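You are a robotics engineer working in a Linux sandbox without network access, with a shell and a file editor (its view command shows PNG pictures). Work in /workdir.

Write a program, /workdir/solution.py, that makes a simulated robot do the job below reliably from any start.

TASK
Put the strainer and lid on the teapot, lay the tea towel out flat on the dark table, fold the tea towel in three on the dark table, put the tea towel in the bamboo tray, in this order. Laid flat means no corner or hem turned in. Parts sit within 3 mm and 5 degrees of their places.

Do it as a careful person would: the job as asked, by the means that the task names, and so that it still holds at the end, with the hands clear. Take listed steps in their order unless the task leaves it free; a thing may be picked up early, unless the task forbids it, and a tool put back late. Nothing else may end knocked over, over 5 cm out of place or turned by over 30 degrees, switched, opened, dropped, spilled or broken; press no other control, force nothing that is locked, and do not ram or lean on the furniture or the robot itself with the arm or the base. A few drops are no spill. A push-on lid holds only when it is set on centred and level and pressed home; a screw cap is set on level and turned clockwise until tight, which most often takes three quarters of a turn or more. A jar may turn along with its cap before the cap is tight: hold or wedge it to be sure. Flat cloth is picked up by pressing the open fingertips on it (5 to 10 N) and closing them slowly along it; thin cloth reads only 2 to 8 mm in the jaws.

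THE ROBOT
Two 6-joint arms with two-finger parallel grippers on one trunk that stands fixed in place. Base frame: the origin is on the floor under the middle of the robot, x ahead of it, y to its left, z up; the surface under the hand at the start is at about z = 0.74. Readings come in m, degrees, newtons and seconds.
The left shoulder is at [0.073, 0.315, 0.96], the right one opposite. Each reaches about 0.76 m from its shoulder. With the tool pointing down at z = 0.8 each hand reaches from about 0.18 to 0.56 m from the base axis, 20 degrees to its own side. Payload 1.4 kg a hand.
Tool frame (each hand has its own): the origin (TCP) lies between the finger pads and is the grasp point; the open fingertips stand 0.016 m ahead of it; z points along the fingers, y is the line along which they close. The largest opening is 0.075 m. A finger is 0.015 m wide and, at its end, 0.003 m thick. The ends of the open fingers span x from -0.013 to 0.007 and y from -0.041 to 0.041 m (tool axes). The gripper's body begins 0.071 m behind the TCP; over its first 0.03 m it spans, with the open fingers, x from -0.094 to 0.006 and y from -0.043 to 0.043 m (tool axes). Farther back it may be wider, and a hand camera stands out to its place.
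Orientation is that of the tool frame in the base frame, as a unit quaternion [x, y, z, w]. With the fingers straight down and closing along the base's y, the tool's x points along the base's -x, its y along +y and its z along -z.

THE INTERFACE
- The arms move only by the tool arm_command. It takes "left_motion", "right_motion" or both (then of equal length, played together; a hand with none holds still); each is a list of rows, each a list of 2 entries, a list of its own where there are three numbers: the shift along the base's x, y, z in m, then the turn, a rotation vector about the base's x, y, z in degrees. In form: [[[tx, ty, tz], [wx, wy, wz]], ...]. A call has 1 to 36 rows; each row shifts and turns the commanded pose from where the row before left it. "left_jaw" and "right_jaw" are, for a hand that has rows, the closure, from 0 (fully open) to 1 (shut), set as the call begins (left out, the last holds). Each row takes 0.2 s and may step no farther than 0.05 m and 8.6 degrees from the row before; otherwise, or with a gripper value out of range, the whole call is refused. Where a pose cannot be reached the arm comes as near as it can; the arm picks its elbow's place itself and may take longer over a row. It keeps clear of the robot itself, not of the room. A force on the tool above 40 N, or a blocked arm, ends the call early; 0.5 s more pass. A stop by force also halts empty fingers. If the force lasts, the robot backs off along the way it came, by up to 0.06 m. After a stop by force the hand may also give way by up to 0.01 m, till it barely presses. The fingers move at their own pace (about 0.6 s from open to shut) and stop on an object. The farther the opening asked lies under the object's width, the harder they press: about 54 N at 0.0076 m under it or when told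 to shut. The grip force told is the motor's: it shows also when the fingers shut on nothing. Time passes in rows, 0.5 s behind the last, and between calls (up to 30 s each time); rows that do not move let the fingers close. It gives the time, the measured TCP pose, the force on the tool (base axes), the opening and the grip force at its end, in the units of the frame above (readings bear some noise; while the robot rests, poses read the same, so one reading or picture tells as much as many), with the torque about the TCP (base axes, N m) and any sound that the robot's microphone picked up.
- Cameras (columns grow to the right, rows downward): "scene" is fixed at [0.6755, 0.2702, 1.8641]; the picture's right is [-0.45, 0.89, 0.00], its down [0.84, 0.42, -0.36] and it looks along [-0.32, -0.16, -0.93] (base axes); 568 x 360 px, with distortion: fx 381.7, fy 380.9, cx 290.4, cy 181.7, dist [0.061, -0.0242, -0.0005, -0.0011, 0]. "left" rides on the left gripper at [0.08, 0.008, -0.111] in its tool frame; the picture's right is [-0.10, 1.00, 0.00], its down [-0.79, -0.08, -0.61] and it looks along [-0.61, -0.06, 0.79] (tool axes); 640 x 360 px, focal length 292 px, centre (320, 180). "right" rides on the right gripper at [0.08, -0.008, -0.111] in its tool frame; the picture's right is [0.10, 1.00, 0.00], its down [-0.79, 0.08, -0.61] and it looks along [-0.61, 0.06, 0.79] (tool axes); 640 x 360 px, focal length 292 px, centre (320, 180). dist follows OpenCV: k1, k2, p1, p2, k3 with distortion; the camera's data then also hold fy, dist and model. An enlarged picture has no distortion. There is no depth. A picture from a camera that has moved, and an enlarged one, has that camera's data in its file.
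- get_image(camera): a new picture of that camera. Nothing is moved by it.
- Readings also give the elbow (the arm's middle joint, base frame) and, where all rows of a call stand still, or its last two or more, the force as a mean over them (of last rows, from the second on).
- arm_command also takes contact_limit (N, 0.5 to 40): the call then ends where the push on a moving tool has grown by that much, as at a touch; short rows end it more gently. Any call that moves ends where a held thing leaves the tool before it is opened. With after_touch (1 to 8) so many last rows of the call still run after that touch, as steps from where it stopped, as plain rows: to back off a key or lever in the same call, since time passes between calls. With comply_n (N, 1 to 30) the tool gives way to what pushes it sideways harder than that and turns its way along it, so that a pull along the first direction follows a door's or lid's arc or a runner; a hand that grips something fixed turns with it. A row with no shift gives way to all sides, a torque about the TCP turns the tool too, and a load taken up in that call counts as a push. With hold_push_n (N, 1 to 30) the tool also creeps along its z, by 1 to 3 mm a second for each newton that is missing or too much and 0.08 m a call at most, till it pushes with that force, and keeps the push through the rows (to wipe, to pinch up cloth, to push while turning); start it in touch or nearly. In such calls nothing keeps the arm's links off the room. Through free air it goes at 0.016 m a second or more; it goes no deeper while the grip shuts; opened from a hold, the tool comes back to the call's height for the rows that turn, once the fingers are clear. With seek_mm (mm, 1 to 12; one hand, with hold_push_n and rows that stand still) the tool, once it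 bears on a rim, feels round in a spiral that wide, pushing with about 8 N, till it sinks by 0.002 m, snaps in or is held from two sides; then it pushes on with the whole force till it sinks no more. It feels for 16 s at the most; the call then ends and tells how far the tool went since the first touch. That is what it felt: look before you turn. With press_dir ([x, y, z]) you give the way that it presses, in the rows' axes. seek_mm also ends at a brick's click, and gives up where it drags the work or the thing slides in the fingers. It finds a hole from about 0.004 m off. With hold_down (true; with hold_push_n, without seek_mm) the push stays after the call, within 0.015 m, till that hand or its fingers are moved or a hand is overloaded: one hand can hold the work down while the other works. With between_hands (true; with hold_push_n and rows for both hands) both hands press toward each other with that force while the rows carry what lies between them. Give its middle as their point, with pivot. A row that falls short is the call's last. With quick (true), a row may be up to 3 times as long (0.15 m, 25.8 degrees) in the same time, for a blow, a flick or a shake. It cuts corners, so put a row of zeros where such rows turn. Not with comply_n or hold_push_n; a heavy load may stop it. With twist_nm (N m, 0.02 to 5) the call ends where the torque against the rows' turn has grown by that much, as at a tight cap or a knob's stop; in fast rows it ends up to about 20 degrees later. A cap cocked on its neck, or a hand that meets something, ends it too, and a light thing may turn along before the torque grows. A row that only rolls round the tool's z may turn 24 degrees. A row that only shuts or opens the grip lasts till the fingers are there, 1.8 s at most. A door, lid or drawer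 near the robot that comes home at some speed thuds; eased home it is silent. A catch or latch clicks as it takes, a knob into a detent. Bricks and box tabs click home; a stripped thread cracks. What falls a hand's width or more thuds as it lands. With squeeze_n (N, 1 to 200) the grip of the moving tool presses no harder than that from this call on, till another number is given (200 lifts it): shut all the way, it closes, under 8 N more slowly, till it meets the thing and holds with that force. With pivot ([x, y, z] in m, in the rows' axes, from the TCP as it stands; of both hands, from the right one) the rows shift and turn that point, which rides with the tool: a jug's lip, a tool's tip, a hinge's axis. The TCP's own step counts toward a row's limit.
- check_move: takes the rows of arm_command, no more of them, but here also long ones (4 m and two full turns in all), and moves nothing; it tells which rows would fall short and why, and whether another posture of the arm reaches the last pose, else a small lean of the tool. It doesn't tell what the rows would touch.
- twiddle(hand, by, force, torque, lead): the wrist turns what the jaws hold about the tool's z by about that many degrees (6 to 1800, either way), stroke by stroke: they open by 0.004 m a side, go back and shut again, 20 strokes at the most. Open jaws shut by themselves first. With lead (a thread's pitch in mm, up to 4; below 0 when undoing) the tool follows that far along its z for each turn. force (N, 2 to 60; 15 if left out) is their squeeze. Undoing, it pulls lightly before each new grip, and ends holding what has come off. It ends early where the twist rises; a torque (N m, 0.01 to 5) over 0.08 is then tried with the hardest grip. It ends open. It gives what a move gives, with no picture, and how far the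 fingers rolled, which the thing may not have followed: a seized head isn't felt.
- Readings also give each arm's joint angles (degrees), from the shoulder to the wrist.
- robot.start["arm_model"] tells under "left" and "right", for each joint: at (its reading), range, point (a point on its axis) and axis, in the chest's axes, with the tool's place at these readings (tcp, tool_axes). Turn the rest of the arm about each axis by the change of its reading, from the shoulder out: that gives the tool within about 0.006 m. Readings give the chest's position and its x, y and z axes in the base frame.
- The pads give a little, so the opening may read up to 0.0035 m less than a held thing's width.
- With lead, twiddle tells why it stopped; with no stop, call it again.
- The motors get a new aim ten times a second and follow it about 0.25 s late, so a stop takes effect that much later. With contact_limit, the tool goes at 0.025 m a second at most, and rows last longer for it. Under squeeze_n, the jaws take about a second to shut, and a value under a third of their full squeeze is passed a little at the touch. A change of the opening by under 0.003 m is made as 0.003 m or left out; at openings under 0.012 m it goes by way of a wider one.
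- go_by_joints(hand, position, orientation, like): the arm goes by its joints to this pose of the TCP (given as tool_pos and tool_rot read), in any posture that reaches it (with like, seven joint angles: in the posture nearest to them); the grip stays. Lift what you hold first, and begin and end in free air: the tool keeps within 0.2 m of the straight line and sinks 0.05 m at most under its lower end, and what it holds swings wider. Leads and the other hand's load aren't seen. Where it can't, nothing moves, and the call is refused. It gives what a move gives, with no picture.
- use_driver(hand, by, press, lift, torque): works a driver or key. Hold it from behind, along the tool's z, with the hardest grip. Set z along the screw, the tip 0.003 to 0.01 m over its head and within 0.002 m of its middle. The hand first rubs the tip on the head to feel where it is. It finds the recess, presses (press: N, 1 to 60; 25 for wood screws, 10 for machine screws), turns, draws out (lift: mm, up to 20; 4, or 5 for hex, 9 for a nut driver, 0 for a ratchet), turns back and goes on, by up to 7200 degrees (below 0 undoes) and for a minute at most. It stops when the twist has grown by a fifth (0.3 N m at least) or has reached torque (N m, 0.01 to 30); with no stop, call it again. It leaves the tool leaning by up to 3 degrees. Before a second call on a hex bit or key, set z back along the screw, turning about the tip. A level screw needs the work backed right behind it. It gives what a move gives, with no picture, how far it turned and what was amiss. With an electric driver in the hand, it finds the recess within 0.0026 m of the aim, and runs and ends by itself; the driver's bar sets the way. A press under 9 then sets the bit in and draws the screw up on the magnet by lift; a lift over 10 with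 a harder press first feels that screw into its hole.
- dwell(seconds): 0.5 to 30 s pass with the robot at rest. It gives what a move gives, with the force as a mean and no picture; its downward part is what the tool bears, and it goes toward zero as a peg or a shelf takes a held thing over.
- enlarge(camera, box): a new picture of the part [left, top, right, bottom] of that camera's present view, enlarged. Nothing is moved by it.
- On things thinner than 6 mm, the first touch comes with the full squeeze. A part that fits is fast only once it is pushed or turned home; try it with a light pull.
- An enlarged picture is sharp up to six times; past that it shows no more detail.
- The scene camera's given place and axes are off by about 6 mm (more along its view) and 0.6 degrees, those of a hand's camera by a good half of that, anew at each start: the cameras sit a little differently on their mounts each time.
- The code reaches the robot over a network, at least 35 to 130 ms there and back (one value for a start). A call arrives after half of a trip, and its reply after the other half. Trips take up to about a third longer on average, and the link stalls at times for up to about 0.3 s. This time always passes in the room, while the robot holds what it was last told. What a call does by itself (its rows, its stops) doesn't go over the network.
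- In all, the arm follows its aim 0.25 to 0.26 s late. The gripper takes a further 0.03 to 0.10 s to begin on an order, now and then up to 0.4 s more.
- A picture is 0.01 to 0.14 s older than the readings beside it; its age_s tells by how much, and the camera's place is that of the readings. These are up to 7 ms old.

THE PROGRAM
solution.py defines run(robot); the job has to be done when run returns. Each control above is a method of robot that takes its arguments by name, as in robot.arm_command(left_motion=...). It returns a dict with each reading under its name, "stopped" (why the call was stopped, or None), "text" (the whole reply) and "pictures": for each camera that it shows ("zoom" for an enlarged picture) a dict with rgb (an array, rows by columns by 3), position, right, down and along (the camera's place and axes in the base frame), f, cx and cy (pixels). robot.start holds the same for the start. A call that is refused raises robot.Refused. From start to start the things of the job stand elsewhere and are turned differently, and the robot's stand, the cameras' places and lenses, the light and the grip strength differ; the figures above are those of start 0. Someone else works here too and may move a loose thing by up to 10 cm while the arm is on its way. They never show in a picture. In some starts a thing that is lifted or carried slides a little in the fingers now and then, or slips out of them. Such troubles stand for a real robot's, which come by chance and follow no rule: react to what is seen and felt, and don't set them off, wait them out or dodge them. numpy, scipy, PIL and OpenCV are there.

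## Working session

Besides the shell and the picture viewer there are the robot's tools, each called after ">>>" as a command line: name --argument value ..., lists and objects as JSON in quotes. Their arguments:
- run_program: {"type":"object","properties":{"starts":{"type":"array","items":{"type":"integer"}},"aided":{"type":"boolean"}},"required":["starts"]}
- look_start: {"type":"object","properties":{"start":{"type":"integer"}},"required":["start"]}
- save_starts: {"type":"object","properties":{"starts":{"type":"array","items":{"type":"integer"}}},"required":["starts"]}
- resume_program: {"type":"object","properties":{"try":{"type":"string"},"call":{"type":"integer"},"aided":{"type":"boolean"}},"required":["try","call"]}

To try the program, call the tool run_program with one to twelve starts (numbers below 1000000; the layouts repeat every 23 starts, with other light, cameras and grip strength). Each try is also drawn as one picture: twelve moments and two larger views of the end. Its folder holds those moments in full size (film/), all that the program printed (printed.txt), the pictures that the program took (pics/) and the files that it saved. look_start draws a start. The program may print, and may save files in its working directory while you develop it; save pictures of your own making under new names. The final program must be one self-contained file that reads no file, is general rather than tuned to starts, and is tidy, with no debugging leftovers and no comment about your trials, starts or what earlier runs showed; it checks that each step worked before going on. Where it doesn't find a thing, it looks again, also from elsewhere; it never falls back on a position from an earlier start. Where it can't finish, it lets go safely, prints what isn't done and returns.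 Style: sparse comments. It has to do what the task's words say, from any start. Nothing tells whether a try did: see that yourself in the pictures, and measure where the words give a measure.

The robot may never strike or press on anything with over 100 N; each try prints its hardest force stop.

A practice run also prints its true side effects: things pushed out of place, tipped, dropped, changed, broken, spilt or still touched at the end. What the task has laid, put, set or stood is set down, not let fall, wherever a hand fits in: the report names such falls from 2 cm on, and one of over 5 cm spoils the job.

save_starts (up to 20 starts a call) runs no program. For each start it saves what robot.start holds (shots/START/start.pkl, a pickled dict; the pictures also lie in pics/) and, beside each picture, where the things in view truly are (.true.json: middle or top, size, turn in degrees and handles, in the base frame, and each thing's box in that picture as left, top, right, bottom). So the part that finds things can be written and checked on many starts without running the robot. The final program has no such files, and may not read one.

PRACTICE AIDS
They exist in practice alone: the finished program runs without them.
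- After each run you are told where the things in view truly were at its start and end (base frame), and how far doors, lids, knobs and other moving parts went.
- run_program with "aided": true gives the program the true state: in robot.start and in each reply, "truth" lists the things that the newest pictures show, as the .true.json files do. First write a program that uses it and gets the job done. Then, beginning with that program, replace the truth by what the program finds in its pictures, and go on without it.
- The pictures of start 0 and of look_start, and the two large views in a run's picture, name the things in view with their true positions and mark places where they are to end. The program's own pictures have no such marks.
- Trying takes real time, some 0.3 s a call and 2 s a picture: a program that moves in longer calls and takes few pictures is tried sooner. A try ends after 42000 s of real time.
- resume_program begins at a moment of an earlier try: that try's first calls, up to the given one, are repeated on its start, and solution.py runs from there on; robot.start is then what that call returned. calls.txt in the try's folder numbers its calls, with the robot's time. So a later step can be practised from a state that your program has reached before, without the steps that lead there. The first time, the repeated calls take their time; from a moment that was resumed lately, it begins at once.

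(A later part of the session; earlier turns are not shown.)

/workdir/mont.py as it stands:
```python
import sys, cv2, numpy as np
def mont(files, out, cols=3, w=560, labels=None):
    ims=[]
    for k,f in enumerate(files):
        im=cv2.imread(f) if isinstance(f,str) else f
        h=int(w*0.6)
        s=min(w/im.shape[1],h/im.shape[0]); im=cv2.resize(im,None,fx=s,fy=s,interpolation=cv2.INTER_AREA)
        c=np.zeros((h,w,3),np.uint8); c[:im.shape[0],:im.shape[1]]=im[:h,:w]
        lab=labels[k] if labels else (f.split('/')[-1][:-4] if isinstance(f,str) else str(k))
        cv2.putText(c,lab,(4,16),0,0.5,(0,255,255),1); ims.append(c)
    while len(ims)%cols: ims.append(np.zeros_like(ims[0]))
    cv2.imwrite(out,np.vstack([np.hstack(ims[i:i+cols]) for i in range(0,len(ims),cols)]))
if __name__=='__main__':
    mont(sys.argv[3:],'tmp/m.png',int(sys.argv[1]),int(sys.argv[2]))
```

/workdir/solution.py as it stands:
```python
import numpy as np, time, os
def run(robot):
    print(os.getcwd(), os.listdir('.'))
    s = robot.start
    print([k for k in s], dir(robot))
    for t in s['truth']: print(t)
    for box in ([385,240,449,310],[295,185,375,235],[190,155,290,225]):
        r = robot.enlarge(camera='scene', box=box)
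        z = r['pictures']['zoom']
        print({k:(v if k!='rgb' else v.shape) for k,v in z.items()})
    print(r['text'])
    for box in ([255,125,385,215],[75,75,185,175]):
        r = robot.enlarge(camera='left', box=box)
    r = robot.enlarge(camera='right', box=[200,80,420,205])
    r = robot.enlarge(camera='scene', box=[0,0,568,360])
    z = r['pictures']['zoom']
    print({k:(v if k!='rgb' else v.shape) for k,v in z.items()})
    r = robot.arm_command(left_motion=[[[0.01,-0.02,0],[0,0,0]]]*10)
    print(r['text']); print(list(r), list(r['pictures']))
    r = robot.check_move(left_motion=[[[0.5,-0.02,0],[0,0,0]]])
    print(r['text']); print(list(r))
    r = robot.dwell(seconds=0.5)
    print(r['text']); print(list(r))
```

View /workdir/tmp/m.png

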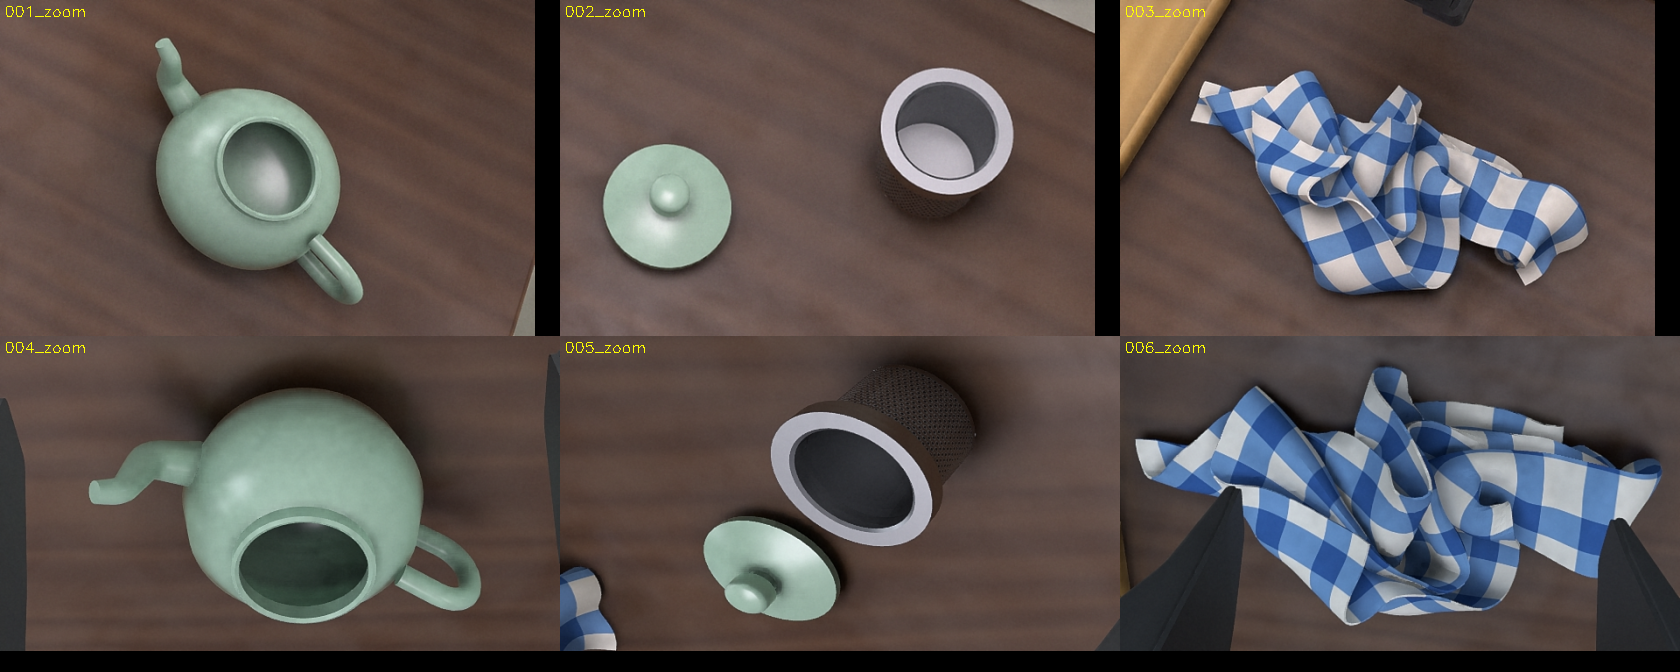

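```bash
cd /workdir; mkdir -p src exp
cat > src/a_base.py <<'EOF'
"""Closes the teapot, then spreads, folds and stows the tea towel."""
import cv2
import numpy as np
from scipy import ndimage, optimize
from scipy.spatial.transform import Rotation

HANDS = ("left", "right")
UP = np.array([0.0, 0.0, 1.0])
TIP = 0.016


class Failure(Exception):
    pass


def unit(v):
    v = np.asarray(v, float)
    return v / (np.linalg.norm(v, axis=-1, keepdims=True) + 1e-12)


def norm(v):
    return np.linalg.norm(v, axis=-1)


def at(xy, z):
    return np.array([xy[0], xy[1], z], float)


def heading(deg):
    return np.array([np.cos(np.radians(deg)), np.sin(np.radians(deg))])


def bearing(v):
    return float(np.degrees(np.arctan2(v[1], v[0])))


def wrap(deg):
    return (deg + 180.0) % 360.0 - 180.0


def turn(rotvec_deg):
    return Rotation.from_rotvec(rotvec_deg, degrees=True).as_matrix()


def turn_of(matrix):
    return Rotation.from_matrix(matrix).as_rotvec(degrees=True)


def tool(yaw=0.0, lean=0.0, roll=0.0):
    """Fingers down, leaning toward the heading yaw, closing across it."""
    return turn([0, 0, yaw]) @ turn([0, 180 - lean, 0]) @ turn([roll, 0, 0])


class View:
    """A picture and the pinhole camera that took it."""

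    def __init__(self, pic):
        self.rgb = np.ascontiguousarray(pic["rgb"], np.uint8)
        self.pos = np.array(pic["position"], float)
        u, _, vt = np.linalg.svd(np.column_stack([pic["right"], pic["down"], pic["along"]]))
        self.rot = u @ vt
        self.f = np.array([pic["f"], pic.get("fy", pic["f"])], float)
        self.c = np.array([pic["cx"], pic["cy"]], float) - 0.5
        if "dist" in pic:
            k = np.array([[self.f[0], 0, self.c[0]], [0, self.f[1], self.c[1]], [0, 0, 1]])
            self.rgb = cv2.undistort(self.rgb, k, np.array(pic["dist"], float))

    def pixel(self, p):
        q = (np.asarray(p, float) - self.pos) @ self.rot
        return q[..., :2] / np.maximum(q[..., 2:], 1e-3) * self.f + self.c

    def ray(self, px):
        q = (np.asarray(px, float) - self.c) / self.f
        return np.concatenate([q, np.ones_like(q[..., :1])], -1) @ self.rot.T

    def point(self, px, z):
        d = self.ray(px)
        return self.pos + d * ((z - self.pos[2]) / d[..., 2])[..., None]


class Arm:
    """Closed-form kinematics, with the dimensions taken from the robot's arm model."""

    def __init__(self, model, chest):
        p = np.array(model["point"]) + chest
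        axis = np.array(model["axis"])
        axes = np.array(model["tool_axes"]).T
        self.base = p[0, :2]
        self.side = np.sign(axis[0, 2])
        self.shoulder = np.array([norm(p[1, :2] - p[0, :2]), p[1, 2]])
        self.upper, self.fore = norm(p[3] - p[1]), norm(p[4] - p[3])
        centre = p[5] + axis[5] * ((p[6] - p[5]) @ axis[5])
        self.link = norm(centre - p[4])
        self.wrist = axes.T @ (centre - np.array(model["tcp"]) - chest)
        bend = np.degrees(np.arccos(unit(p[3] - p[1]) @ unit(p[4] - p[3])))
        self.kink = model["at"][3] - bend
        self.range = np.array(model["range"])[[0, 1, 3, 4, 5, 6]]
        self.range[2, 0] = self.kink

    def solve(self, pos, rot):
        """Joint angles, and the elbow's and wrist's places; None out of reach."""
        w = pos + rot @ self.wrist
        out = at(unit(w[:2] - self.base), 0)
        across = np.cross(UP, out)
        z = rot[:, 2]
        pitch = np.arctan2(z @ out, z[2]) % (2 * np.pi)
        link = np.sin(pitch) * out + np.cos(pitch) * UP
        shoulder = at(self.base, self.shoulder[1]) + out * self.shoulder[0]
        d = w - self.link * link - shoulder
        span = norm(d)
        c = (span ** 2 - self.upper ** 2 - self.fore ** 2) / (2 * self.upper * self.fore)
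        if abs(c) >= 1:
            return None
        bend = np.arccos(c)
        lift = np.arctan2(d @ out, d[2]) - np.arctan2(self.fore * np.sin(bend), self.upper + self.fore * c)
        hinge = np.cross(link, across)
        roll = np.arctan2(rot[:, 1] @ hinge, rot[:, 0] @ -hinge)
        q = np.degrees([self.side * np.arctan2(out[1], out[0]), lift, bend, pitch - lift - bend,
                        np.pi / 2 + np.arcsin(z @ across), roll])
        q[2:4] += [self.kink, -self.kink]
        elbow = shoulder + self.upper * (np.sin(lift) * out + np.cos(lift) * UP)
        return q, elbow, shoulder + d

    def margin(self, pos, rot):
        """Degrees left to the nearest joint limit."""
        found = self.solve(pos, rot)
        if found is None:
            return -90.0
        q = found[0]
        room = np.minimum(q - self.range[:, 0], self.range[:, 1] - q)
        room[2] = min(room[2], (q[2] - self.kink - 12) / 2)
        return float(room.min())
EOF
cat > t_ik.py <<'EOF'
import pickle,sys
exec(open('src/a_base.py').read())
for s in (0,1,5):
    d=pickle.load(open(f'shots/{s}/start.pkl','rb'))
    for h in HANDS:
        a=Arm(d['arm_model'][h],np.array(d['chest position']))
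        R=Rotation.from_quat(d[h+'_tool_rot']).as_matrix()
        print(h,np.round(a.solve(np.array(d[h+'_tool_pos']),R)[0],1),d[h+'_joint angles'],a.kink,a.wrist,a.link,a.upper,a.fore)
print(tool(0,30))
EOF
python3 t_ik.py
```

```text
left [-50.3   3.3  93.6  82.7  90.1  50.1] [-50.3, 3.5, 0.0, 93.4, 82.8, 90.1, -50.1] 13.756044730191306 [-4.39771187e-02 -1.94426659e-05 -1.66304830e-01] 0.07397812651910325 0.2639794120760178 0.2522279128090307
right [46.8 22.8 76.4 80.8 90.5 46.7] [46.8, 22.9, 0.0, 76.3, 80.8, 89.6, 46.7] 13.747876005695119 [-4.40332455e-02 -6.44683538e-05 -1.66229725e-01] 0.07400789516805707 0.2639778210380562 0.2522451188824077
left [-28.6   4.7  99.3  75.6  90.7  28.5] [-28.6, 4.7, 0.0, 99.3, 75.7, 90.7, -28.5] 13.75544126211274 [-4.40135388e-02 -3.33503016e-05 -1.66323225e-01] 0.07392608868746989 0.26399731059236203 0.2522138180195526
right [14.3 10.9 91.9 78.2 90.3 14.4] [14.3, 11.0, 0.0, 91.8, 78.3, 89.8, 14.4] 13.761763414433858 [-4.39825350e-02 -3.61939276e-05 -1.66285806e-01] 0.07404170794343916 0.2639654901686962 0.25227516722816773
left [-44.8   4.2  99.7  76.2  90.7  44.8] [-44.9, 4.1, 0.0, 99.7, 76.2, 90.7, -44.9] 13.769106407742981 [-4.39854858e-02 -5.82482293e-05 -1.66320059e-01] 0.07396848851327031 0.26399126879501156 0.2522254150556601
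right [44.9 18.9 81.8 80.3 90.2 44.8] [44.9, 18.9, 0.0, 81.8, 80.3, 89.9, 44.8] 13.75874748447876 [-4.40334550e-02  4.12690064e-06 -1.66380401e-01] 0.07395470389792273 0.2640007196959887 0.25223869647617514
[[-0.8660254  0.         0.5      ]
 [ 0.         1.         0.       ]
 [-0.5        0.        -0.8660254]]
```

```bash
cd /workdir; cat > src/b_rig.py <<'EOF'


class Rig:
    """The robot: its readings, pictures and straight-line moves."""

    def __init__(self, robot):
        self.robot = robot
        self.state = robot.start
        chest = np.array(robot.start["chest position"])
        self.arms = {h: Arm(robot.start["arm_model"][h], chest) for h in HANDS}

    def call(self, name, **args):
        reply = getattr(self.robot, name)(**args)
        if "left_tool_pos" in reply:
            self.state = reply
        return reply

    def pos(self, hand):
        return np.array(self.state[hand + "_tool_pos"])

    def rot(self, hand):
        return Rotation.from_quat(self.state[hand + "_tool_rot"]).as_matrix()

    def force(self, hand):
        return np.array(self.state.get(hand + "_mean force") or self.state[hand + "_wrist_force"])

    def width(self, hand):
        return self.state[hand + "_gripper_width"]

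    def look(self, camera, box=None):
        if box is None:
            return View(self.call("get_image", camera=camera)["pictures"][camera])
        return View(self.call("enlarge", camera=camera, box=[int(round(b)) for b in box])["pictures"]["zoom"])

    def send(self, rows, jaws=None, **options):
        """Plays rows of any number; returns why they were stopped, if they were."""
        count = len(next(iter(rows.values())))
        for first in range(0, count, 36):
            args = {h + "_motion": [[np.round(t, 5).tolist(), np.round(w, 3).tolist()]
                                    for t, w in r[first:first + 36]] for h, r in rows.items()}
            args.update({h + "_jaw": float(j) for h, j in (jaws or {}).items()})
            stopped = self.call("arm_command", **args, **options)["stopped"]
            if stopped:
                return stopped
        return None

    def move(self, paths, step=0.035, swing=7.0, jaws=None, **options):
        """Takes each hand through its poses (position, rotation), the hands in step."""
        rows = {h: [] for h in paths}
        last = {h: (self.pos(h), self.rot(h)) for h in paths}
        for k in range(len(next(iter(paths.values())))):
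            legs = {h: (paths[h][k][0] - last[h][0], turn_of(paths[h][k][1] @ last[h][1].T)) for h in paths}
            n = max(1, int(np.ceil(max(max(norm(t) / step, norm(w) / swing) for t, w in legs.values()))))
            for h, (t, w) in legs.items():
                rows[h] += [(t / n, w / n)] * n
                last[h] = paths[h][k]
        return self.send(rows, jaws, **options)

    def shift(self, hand, by, step=0.02, **options):
        n = max(1, int(np.ceil(norm(by) / step)))
        return self.send({hand: [(np.array(by) / n, np.zeros(3))] * n}, **options)

    def jaws(self, closure, rows=1, **options):
        return self.send({h: [(np.zeros(3), np.zeros(3))] * rows for h in closure}, closure, **options)
EOF
cat > build.py <<'EOF'
import sys,glob
parts=sorted(glob.glob('src/*.py'))
if len(sys.argv)>1:
    parts=[p for p in parts if not p.endswith('z_run.py')]+['exp/_dev.py']+sys.argv[1:]
open('solution.py','w').write(''.join(open(p).read() for p in parts))
EOF
cat > exp/_dev.py <<'EOF'


import time as _time, json as _json
np.set_printoptions(precision=4, suppress=True, linewidth=200)
_T0=_time.time()
def truth(rig, name, reply=None):
    for t in (reply or rig.state).get('truth',[]):
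        if t['name']==name: return t
def rep(rig, tag, hands=HANDS):
    s=rig.state
    print(f"[{tag}] t={s['t']} real={_time.time()-_T0:.0f} stop={s['stopped']}", *[f"\n    {h}: p={rig.pos(h)} F={rig.force(h)} w={rig.width(h)} gf={s[h+'_gripper_force']} z={rig.rot(h)[:,2]}" for h in hands])
def tow(rig):
    r=rig.call('get_image',camera='scene'); t=truth(rig,'tea towel',r)
    print('    towel',t and (t['own_corners'],t['lies_open'],t['top_z']))
    return t
EOF
cat > exp/e1.py <<'EOF'
def run(robot):
    rig=Rig(robot)
    t=truth(rig,'tea towel'); c=np.array(t['own_corners'])
    R=tool(10,0)
    p=c[2]+[0,0.012,0]
    rig.move({'right':[(at(p,0.80),R)]}); rep(rig,'above',['right'])
    rig.look('right')
    rig.jaws({'right':0.3})
    rig.shift('right',[0,0,-0.06],contact_limit=6); rep(rig,'touch',['right']); print(rig.state['text'][:300])
    rig.look('right')
    rig.jaws({'right':1.0},rows=8,hold_push_n=7,squeeze_n=30); rep(rig,'pinch',['right'])
    rig.look('right')
    rig.move({'right':[(at(p,0.85),R)]}); rep(rig,'lift',['right']); tow(rig)
    rig.look('right')
    rig.move({'right':[(np.array([0.42,-0.1,1.05]),tool(30,30)),(np.array([0.42,-0.05,1.3]),tool(35,80))]}); rep(rig,'lift',['right']); tow(rig)
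    rig.move({'left':[(np.array([0.25,0.35,1.0]),tool(-55,45))]}); rep(rig,'look',['left']); tow(rig)
    rig.look('left'); rig.look('right')
EOF
python3 build.py exp/e1.py
```

```text
(no output)
```

>>> run_program --starts '[0]' --aided true

```text
start 0: the program ran to its end; ended at 16 s after 16 calls; force stops 0; side effects: none; picture: runs/004_start0/film.png
truly, at the start (base frame, m): teapot middle [0.397, 0.52, 0.778], turned 62.0 degrees; tea strainer middle [0.283, 0.29, 0.77], turned -4.0 degrees; teapot lid middle [0.353, 0.19, 0.757], turned -62.0 degrees; tea towel middle [0.385, -0.03, 0.76], its own corners [[0.403, 0.072, 0.741], [0.347, 0.009, 0.741], [0.399, -0.177, 0.741], [0.389, -0.053, 0.796]], 18% lying open; dark table top [0.485, 0.05, 0.74], turned -90.0 degrees; towel tray top [0.41, -0.31, 0.746], turned -90.0 degrees; bamboo tray middle [0.41, -0.31, 0.751], turned -90.0 degrees
truly, at the end (base frame, m): teapot middle [0.397, 0.52, 0.778], turned 62.0 degrees; tea strainer middle [0.283, 0.29, 0.77], turned -4.0 degrees; teapot lid middle [0.353, 0.19, 0.757], turned -62.0 degrees; tea towel middle [0.385, -0.03, 0.76], its own corners [[0.403, 0.072, 0.741], [0.347, 0.009, 0.741], [0.399, -0.177, 0.741], [0.389, -0.053, 0.796]], 18% lying open; dark table top [0.485, 0.05, 0.74], turned -90.0 degrees; towel tray top [0.41, -0.31, 0.746], turned -90.0 degrees
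[above] t=2.2 real=9 stop=None 
    right: p=[ 0.3968 -0.1642  0.8036] F=[-8.  -1.7  1.1] w=0.075 gf=0.1 z=[-0.0017 -0.0042 -1.    ]
[touch] t=4.2 real=18 stop=stopped in row 1 (right hand): the force on the tool changed by as much as was asked; the commanded pose now lies on the row's line, as far along as the tool got 
    right: p=[ 0.3981 -0.1638  0.8034] F=[-0.9 -1.   0.9] w=0.053 gf=0.1 z=[-0.0016 -0.0042 -1.    ]
t: 4.2
left_tool_pos: [0.1997, 0.5214, 1.0135]
left_tool_rot: [-0.001, 1.0, 0.004, 0.002]
left_wrist_force: [0.3, 0.3, -0.1]
left_ft_torque: [0.01, 0.0, 0.0]
left_gripper_width: 0.075
left_gripper_force: 0.0
left_joint angles: [-50.2, 3.5, 0.0, 93.4, 82.8, 90.1, -50.1]
left_elbow: [0.0829, 0.3281, 1
[pinch] t=8.5 real=32 stop=None 
    right: p=[ 0.4001 -0.163   0.7816] F=[-0.95 -0.23  2.59] w=0.0 gf=0.1 z=[ 0.01    0.0009 -1.    ]
[lift] t=9.6 real=38 stop=None 
    right: p=[ 0.3954 -0.166   0.8469] F=[-4.3 -1.7 -1.9] w=0.0 gf=0.0 z=[-0.0096 -0.0049 -0.9999]
    towel ([[0.403, 0.072, 0.741], [0.347, 0.009, 0.741], [0.399, -0.177, 0.741], [0.389, -0.053, 0.796]], 0.18, 0.812)
[lift] t=13.3 real=53 stop=None 
    right: p=[ 0.424  -0.0503  1.2956] F=[1.7 2.3 2.6] w=0.0 gf=0.1 z=[ 0.8046  0.5648 -0.1831]
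    towel ([[0.403, 0.072, 0.741], [0.347, 0.009, 0.741], [0.399, -0.177, 0.741], [0.389, -0.053, 0.796]], 0.18, 0.812)
[look] t=16.2 real=66 stop=None 
    left: p=[0.2502 0.3525 1.0006] F=[3.4 2.6 3. ] w=0.075 gf=0.0 z=[ 0.4101 -0.5692 -0.7126]
    towel ([[0.403, 0.072, 0.741], [0.347, 0.009, 0.741], [0.399, -0.177, 0.741], [0.389, -0.053, 0.796]], 0.18, 0.812)
```

```bash
cd /workdir; d=$(ls -d runs/* | tail -1); ls $d/pics | grep png | tr '\n' ' '; python3 mont.py 3 560 $(ls $d/pics/*.png | tail -9)
```

```text
000_left.png 000_right.png 000_scene.png 002_right.png 005_right.png 008_right.png 010_scene.png 011_right.png 013_scene.png 015_scene.png 016_left.png 017_right.png 
```

View /workdir/tmp/m.png

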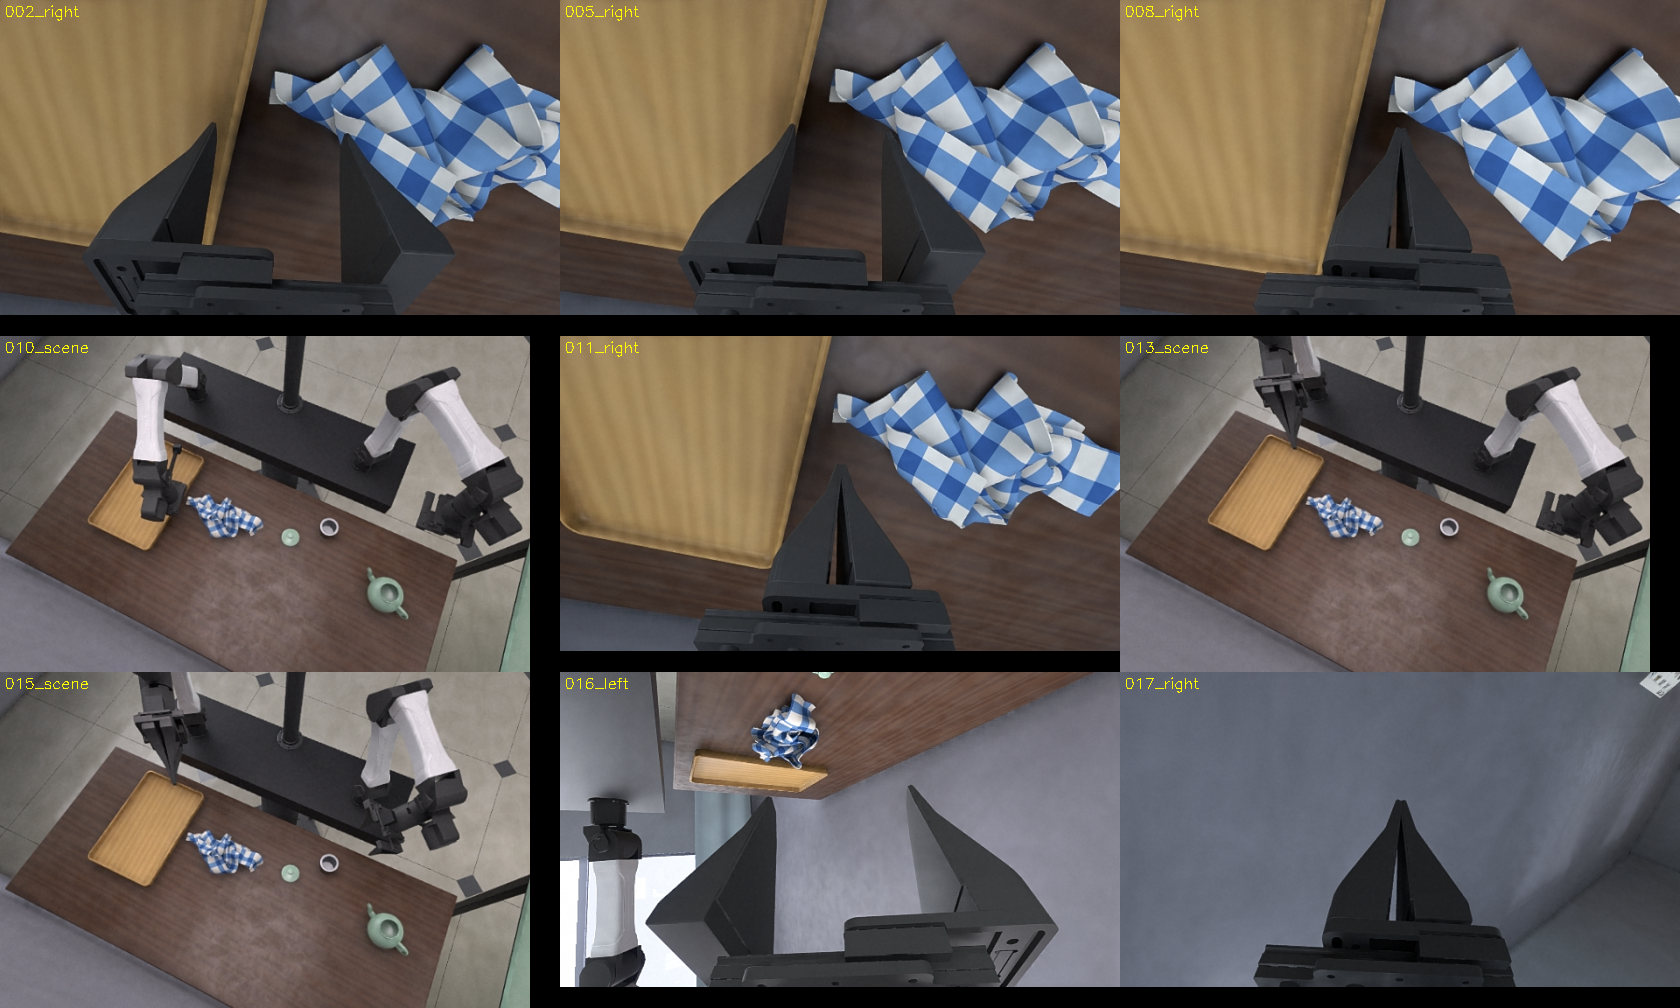

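```bash
cd /workdir; cat > exp/e2.py <<'EOF'
def run(robot):
    rig=Rig(robot)
    t=truth(rig,'tea towel'); c=np.array(t['own_corners'])
    R=tool(20,0)
    p=c[2]+[0,0.012,0]
    rig.move({'right':[(at(p,0.82),R),(at(p,0.775),R)]},jaws={'right':0.45}); rep(rig,'above',['right'])
    for k in range(8):
        rig.shift('right',[0,0,-0.005]); rep(rig,f'cmd {0.77-0.005*k:.3f}',['right'])
    rig.look('right')
    rig.jaws({'right':1.0},rows=6,squeeze_n=30); rep(rig,'pinch',['right'])
    rig.look('right')
    rig.move({'right':[(at(p,0.88),R)]}); rep(rig,'lift',['right']); tow(rig)
    rig.look('right')
    rig.move({'right':[(np.array([0.42,-0.1,1.05]),tool(30,30)),(np.array([0.42,-0.05,1.3]),tool(35,80))]}); rep(rig,'lift',['right']); tow(rig)
    rig.move({'left':[(np.array([0.25,0.35,1.0]),tool(-65,55))]}); rep(rig,'look',['left']); tow(rig)
    rig.look('left'); rig.look('right')
EOF
python3 build.py exp/e2.py
```

```text
(no output)
```

>>> run_program --starts '[0,3]' --aided true

```text
start 0: the program ran to its end; ended at 24 s after 21 calls; force stops 0; side effects: none; picture: runs/005_start0/film.png
truly, at the start (base frame, m): teapot middle [0.397, 0.52, 0.778], turned 62.0 degrees; tea strainer middle [0.283, 0.29, 0.77], turned -4.0 degrees; teapot lid middle [0.353, 0.19, 0.757], turned -62.0 degrees; tea towel middle [0.385, -0.03, 0.76], its own corners [[0.403, 0.072, 0.741], [0.347, 0.009, 0.741], [0.399, -0.177, 0.741], [0.389, -0.053, 0.796]], 18% lying open; dark table top [0.485, 0.05, 0.74], turned -90.0 degrees; towel tray top [0.41, -0.31, 0.746], turned -90.0 degrees; bamboo tray middle [0.41, -0.31, 0.751], turned -90.0 degrees
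truly, at the end (base frame, m): teapot middle [0.397, 0.52, 0.778], turned 62.0 degrees; tea strainer middle [0.283, 0.29, 0.77], turned -4.0 degrees; teapot lid middle [0.353, 0.19, 0.757], turned -62.0 degrees; tea towel middle [0.386, -0.034, 0.758], its own corners [[0.403, 0.072, 0.741], [0.347, 0.009, 0.741], [0.399, -0.184, 0.741], [0.381, -0.07, 0.784]], 19% lying open; dark table top [0.485, 0.05, 0.74], turned -90.0 degrees; towel tray top [0.41, -0.31, 0.746], turned -90.0 degrees
[above] t=2.6 real=9 stop=None 
    right: p=[ 0.3994 -0.1627  0.7796] F=[-5.8 -1.2  1.7] w=0.041 gf=0.1 z=[ 0.0079  0.0014 -1.    ]
[cmd 0.770] t=3.4 real=15 stop=None 
    right: p=[ 0.3996 -0.1628  0.7735] F=[-0.4  0.6  1.8] w=0.041 gf=0.0 z=[ 0.0059  0.001  -1.    ]
[cmd 0.765] t=4.2 real=24 stop=None 
    right: p=[ 0.3993 -0.1639  0.7693] F=[0.1 0.4 1.1] w=0.041 gf=0.0 z=[ 0.0079  0.0014 -1.    ]
[cmd 0.760] t=5.0 real=31 stop=None 
    right: p=[ 0.3993 -0.1636  0.7642] F=[-0.9  0.1  1. ] w=0.041 gf=0.1 z=[ 0.0059  0.001  -1.    ]
[cmd 0.755] t=5.7 real=40 stop=None 
    right: p=[ 0.4002 -0.1633  0.7592] F=[-0.7 -0.2  1.3] w=0.041 gf=0.1 z=[ 0.0079  0.0014 -1.    ]
[cmd 0.750] t=6.5 real=48 stop=None 
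    right: p=[ 0.4005 -0.1631  0.7578] F=[-0.5  0.2  5. ] w=0.041 gf=0.0 z=[ 0.0079  0.0014 -1.    ]
[cmd 0.745] t=7.3 real=54 stop=None 
    right: p=[ 0.4004 -0.1635  0.7571] F=[-2.6 -0.6  5.6] w=0.041 gf=0.0 z=[ 0.0056  0.003  -1.    ]
[cmd 0.740] t=8.1 real=61 stop=None 
    right: p=[ 0.4005 -0.1635  0.7564] F=[-4.1 -1.7  9.4] w=0.041 gf=0.0 z=[ 0.0059  0.001  -1.    ]
[cmd 0.735] t=8.9 real=68 stop=None 
    right: p=[ 0.4002 -0.1631  0.756 ] F=[-4.3 -0.7 11.1] w=0.041 gf=0.1 z=[ 0.0059  0.001  -1.    ]
[pinch] t=15.6 real=144 stop=None 
    right: p=[ 0.3986 -0.1575  0.756 ] F=[-0.27  0.63 10.15] w=0.0008 gf=2.8 z=[-0.0127  0.0262 -0.9996]
[lift] t=17.4 real=158 stop=stopped in row 4 (right hand): the held thing left the tool; the commanded pose is now the measured one 
    right: p=[ 0.3994 -0.1709  0.8336] F=[-0.1 -0.3  0.1] w=0.0004 gf=0.0 z=[ 0.0058 -0.0213 -0.9998]
    towel ([[0.403, 0.072, 0.741], [0.347, 0.009, 0.741], [0.399, -0.184, 0.741], [0.381, -0.07, 0.784]], 0.19, 0.806)
[lift] t=21.2 real=172 stop=None 
    right: p=[ 0.4205 -0.051   1.2977] F=[5.7 2.1 7.2] w=0.0004 gf=0.1 z=[ 0.8074  0.5609 -0.183 ]
    towel ([[0.403, 0.072, 0.741], [0.347, 0.009, 0.741], [0.399, -0.184, 0.741], [0.381, -0.07, 0.784]], 0.19, 0.806)
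[look] t=23.4 real=181 stop=None 
    left: p=[0.2328 0.4164 1.0032] F=[-1.1 -2.6 -1.3] w=0.075 gf=0.0 z=[ 0.3628 -0.4446 -0.8189]
    towel ([[0.403, 0.072, 0.741], [0.347, 0.009, 0.741], [0.399, -0.184, 0.741], [0.381, -0.07, 0.784]], 0.19, 0.806)

start 3: the program ran to its end; ended at 22 s after 21 calls; force stops 0; side effects: none; picture: runs/005_start3/film.png
truly, at the start (base frame, m): teapot middle [0.515, 0.146, 0.778], turned 26.0 degrees; tea strainer middle [0.33, 0.282, 0.77], turned -81.0 degrees; teapot lid middle [0.29, 0.1, 0.757], turned -6.0 degrees; tea towel middle [0.441, -0.167, 0.76], its own corners [[0.389, -0.057, 0.741], [0.378, -0.156, 0.741], [0.543, -0.269, 0.741], [0.427, -0.234, 0.755]], 18% lying open; dark table top [0.485, -0.1, 0.74], turned -90.0 degrees; towel tray top [0.41, -0.46, 0.746], turned -90.0 degrees; bamboo tray middle [0.41, -0.46, 0.751], turned -90.0 degrees
truly, at the end (base frame, m): teapot middle [0.515, 0.146, 0.778], turned 26.0 degrees; tea strainer middle [0.33, 0.282, 0.77], turned -81.0 degrees; teapot lid middle [0.29, 0.1, 0.757], turned -6.0 degrees; tea towel middle [0.441, -0.167, 0.76], its own corners [[0.389, -0.057, 0.741], [0.378, -0.156, 0.741], [0.54, -0.259, 0.741], [0.426, -0.233, 0.755]], 18% lying open; dark table top [0.485, -0.1, 0.74], turned -90.0 degrees; towel tray top [0.41, -0.46, 0.746], turned -90.0 degrees
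[above] t=2.8 real=10 stop=None 
    right: p=[ 0.5396 -0.2561  0.7719] F=[-7.2 -1.2  0. ] w=0.041 gf=0.0 z=[-0.0154 -0.0047 -0.9999]
[cmd 0.770] t=3.6 real=14 stop=None 
    right: p=[ 0.5418 -0.2563  0.7706] F=[-0.2 -0.3 -1. ] w=0.041 gf=0.1 z=[-0.0052 -0.005  -1.    ]
[cmd 0.765] t=4.4 real=20 stop=None 
    right: p=[ 0.543  -0.2559  0.767 ] F=[14.1  2.2 -2.2] w=0.041 gf=0.0 z=[ 0.0007 -0.0039 -1.    ]
[cmd 0.760] t=5.2 real=25 stop=None 
    right: p=[ 0.5437 -0.2561  0.764 ] F=[0.  0.3 1.1] w=0.041 gf=0.1 z=[ 0.0027 -0.0036 -1.    ]
[cmd 0.755] t=6.1 real=31 stop=None 
    right: p=[ 0.5434 -0.2555  0.7589] F=[-9.2 -1.4  1.8] w=0.041 gf=0.0 z=[ 0.0043 -0.0013 -1.    ]
[cmd 0.750] t=6.9 real=36 stop=None 
    right: p=[ 0.5437 -0.2565  0.756 ] F=[-8.2 -0.9  1.7] w=0.041 gf=0.1 z=[ 0.0027 -0.0036 -1.    ]
[cmd 0.745] t=7.7 real=39 stop=None 
    right: p=[ 0.5441 -0.2563  0.756 ] F=[3.9 0.3 3.1] w=0.041 gf=0.0 z=[ 0.0043 -0.0013 -1.    ]
[cmd 0.740] t=8.5 real=43 stop=None 
    right: p=[ 0.5442 -0.2563  0.7559] F=[5.  0.4 6.2] w=0.041 gf=0.0 z=[ 0.0063 -0.0009 -1.    ]
[cmd 0.735] t=9.3 real=47 stop=None 
    right: p=[ 0.5442 -0.2563  0.7555] F=[3.4 0.3 5.6] w=0.041 gf=0.0 z=[ 0.0063 -0.0009 -1.    ]
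[pinch] t=12.7 real=72 stop=None 
    right: p=[ 0.5419 -0.2481  0.7547] F=[-2.98  0.67  5.78] w=0.0 gf=3.1 z=[-0.0003  0.0243 -0.9997]
[lift] t=14.0 real=84 stop=None 
    right: p=[ 0.5418 -0.2612  0.8173] F=[-1.4 -0.5 -0.6] w=0.0 gf=3.6 z=[ 0.0005 -0.0141 -0.9999]
    towel ([[0.389, -0.057, 0.741], [0.378, -0.156, 0.741], [0.54, -0.259, 0.741], [0.426, -0.233, 0.755]], 0.18, 0.798)
[lift] t=18.3 real=104 stop=None 
    right: p=[ 0.4225 -0.0539  1.2956] F=[-1.5 -3.2 -4.7] w=0.0 gf=3.0 z=[ 0.8068  0.5595 -0.1898]
    towel ([[0.389, -0.057, 0.741], [0.378, -0.156, 0.741], [0.54, -0.259, 0.741], [0.426, -0.233, 0.755]], 0.18, 0.798)
[look] t=21.4 real=116 stop=None 
    left: p=[0.2553 0.3662 0.9976] F=[ 1.4 -0.2  0.5] w=0.075 gf=0.1 z=[ 0.3727 -0.6104 -0.699 ]
    towel ([[0.389, -0.057, 0.741], [0.378, -0.156, 0.741], [0.54, -0.259, 0.741], [0.426, -0.233, 0.755]], 0.18, 0.798)
```

```bash
cd /workdir; d=$(ls -d runs/*start0 | tail -1); python3 mont.py 3 560 $(ls $d/pics/*.png | tail -8 | grep -v xx | sed -n '1,2p;4,5p;7,8p')
```

```text
(no output)
```

View /workdir/tmp/m.png

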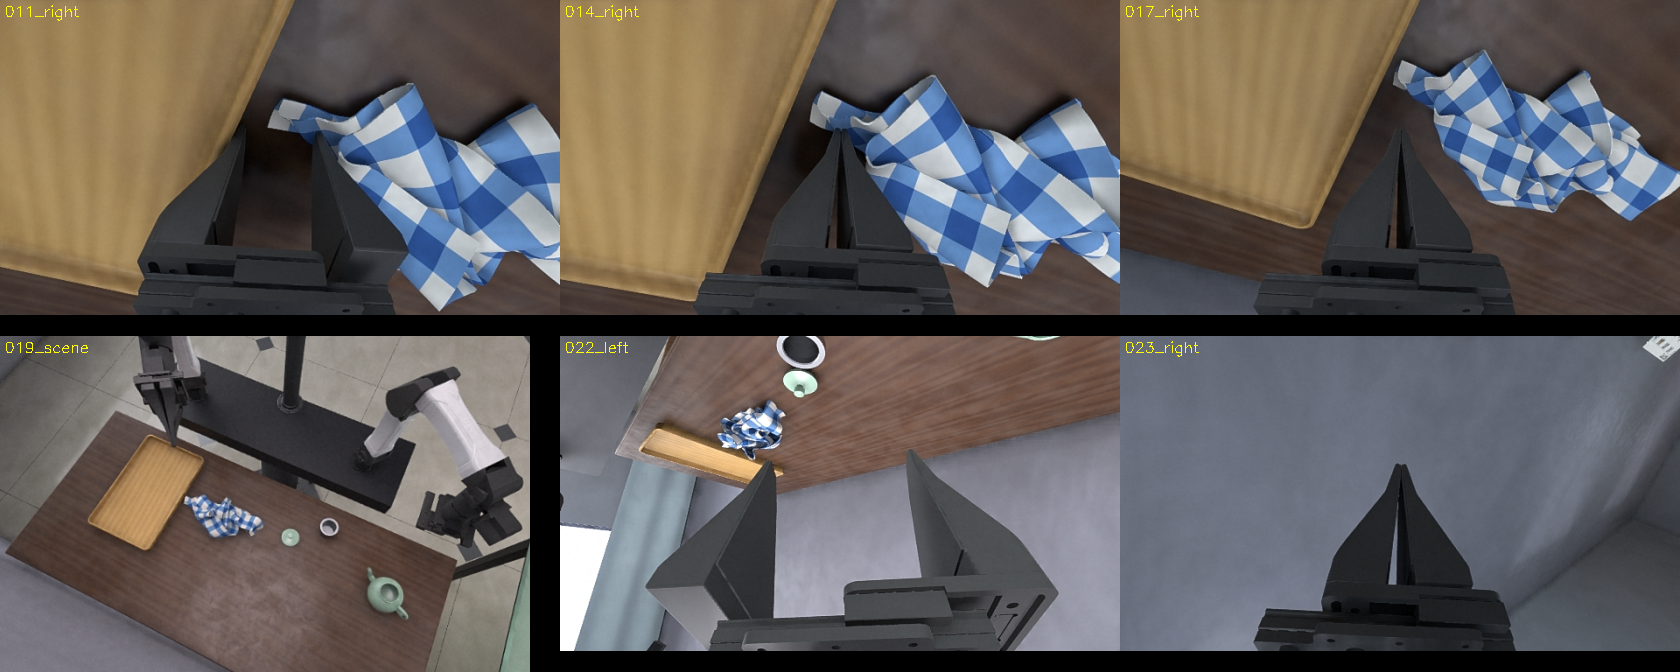

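```bash
cd /workdir
cat >> exp/_dev.py <<'EOF'
import pickle as _pk
_LOG=[]
def keep(rig, tag, view, **extra):
    _LOG.append(dict(tag=tag, view=dict(view.__dict__), state={k:v for k,v in rig.state.items() if k not in('pictures','text')}, **extra))
    return view
def dump(robot):
    _pk.dump(dict(log=_LOG, start={k:v for k,v in robot.start.items() if k!='pictures'}), open('log.pkl','wb'))
EOF
cat > exp/e3.py <<'EOF'
def run(robot):
    rig=Rig(robot)
    A=rig.arms
    def polar(h,a,r,z,dy,lean,roll=0):
        s=1 if h=='left' else -1
        return (at(A[h].base+r*heading(s*a),z),tool(s*(a+dy),lean,s*roll))
    rig.move({h:[polar(h,65,0.26,1.0,0,0)] for h in HANDS},step=0.045); rep(rig,'park')
    v=keep(rig,'scene',rig.look('scene',[0,0,568,360]))
    for n in ('teapot','tea strainer','teapot lid','tea towel'):
        t=truth(rig,n,robot.start)
        if t is None: continue
        c=v.pixel(t['centre']); w=90 if n=='tea towel' else 47
        c=np.clip(c,[w,w*.63],[568-w,360-w*.63])
        keep(rig,n,rig.look('scene',[c[0]-w,c[1]-w*.63,c[0]+w,c[1]+w*.63]))
    for i in range(2):
        for j in range(2):
            keep(rig,'tile',rig.look('scene',[284*i,180*j,284*i+284,180*j+180]))
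    for a,r,z,dy,lean,roll in [(0,0.3,0.98,0,0,0),(0,0.4,0.9,0,0,0),(0,0.48,0.9,0,20,0),(-25,0.40,0.9,0,0,0),(-25,0.40,0.9,-50,0,0),(-10,0.35,0.9,60,0,0),(-10,0.35,0.9,0,0,20),(-10,0.35,0.9,0,0,-20),(0,0.4,0.9,0,0,0)]:
        rig.move({h:[polar(h,a,r,z,dy,lean,roll)] for h in HANDS},step=0.045,swing=8.5); rep(rig,'p')
        for h in HANDS: keep(rig,h,rig.look(h))
    dump(robot)
EOF
python3 build.py exp/e3.py
```

```text
(no output)
```

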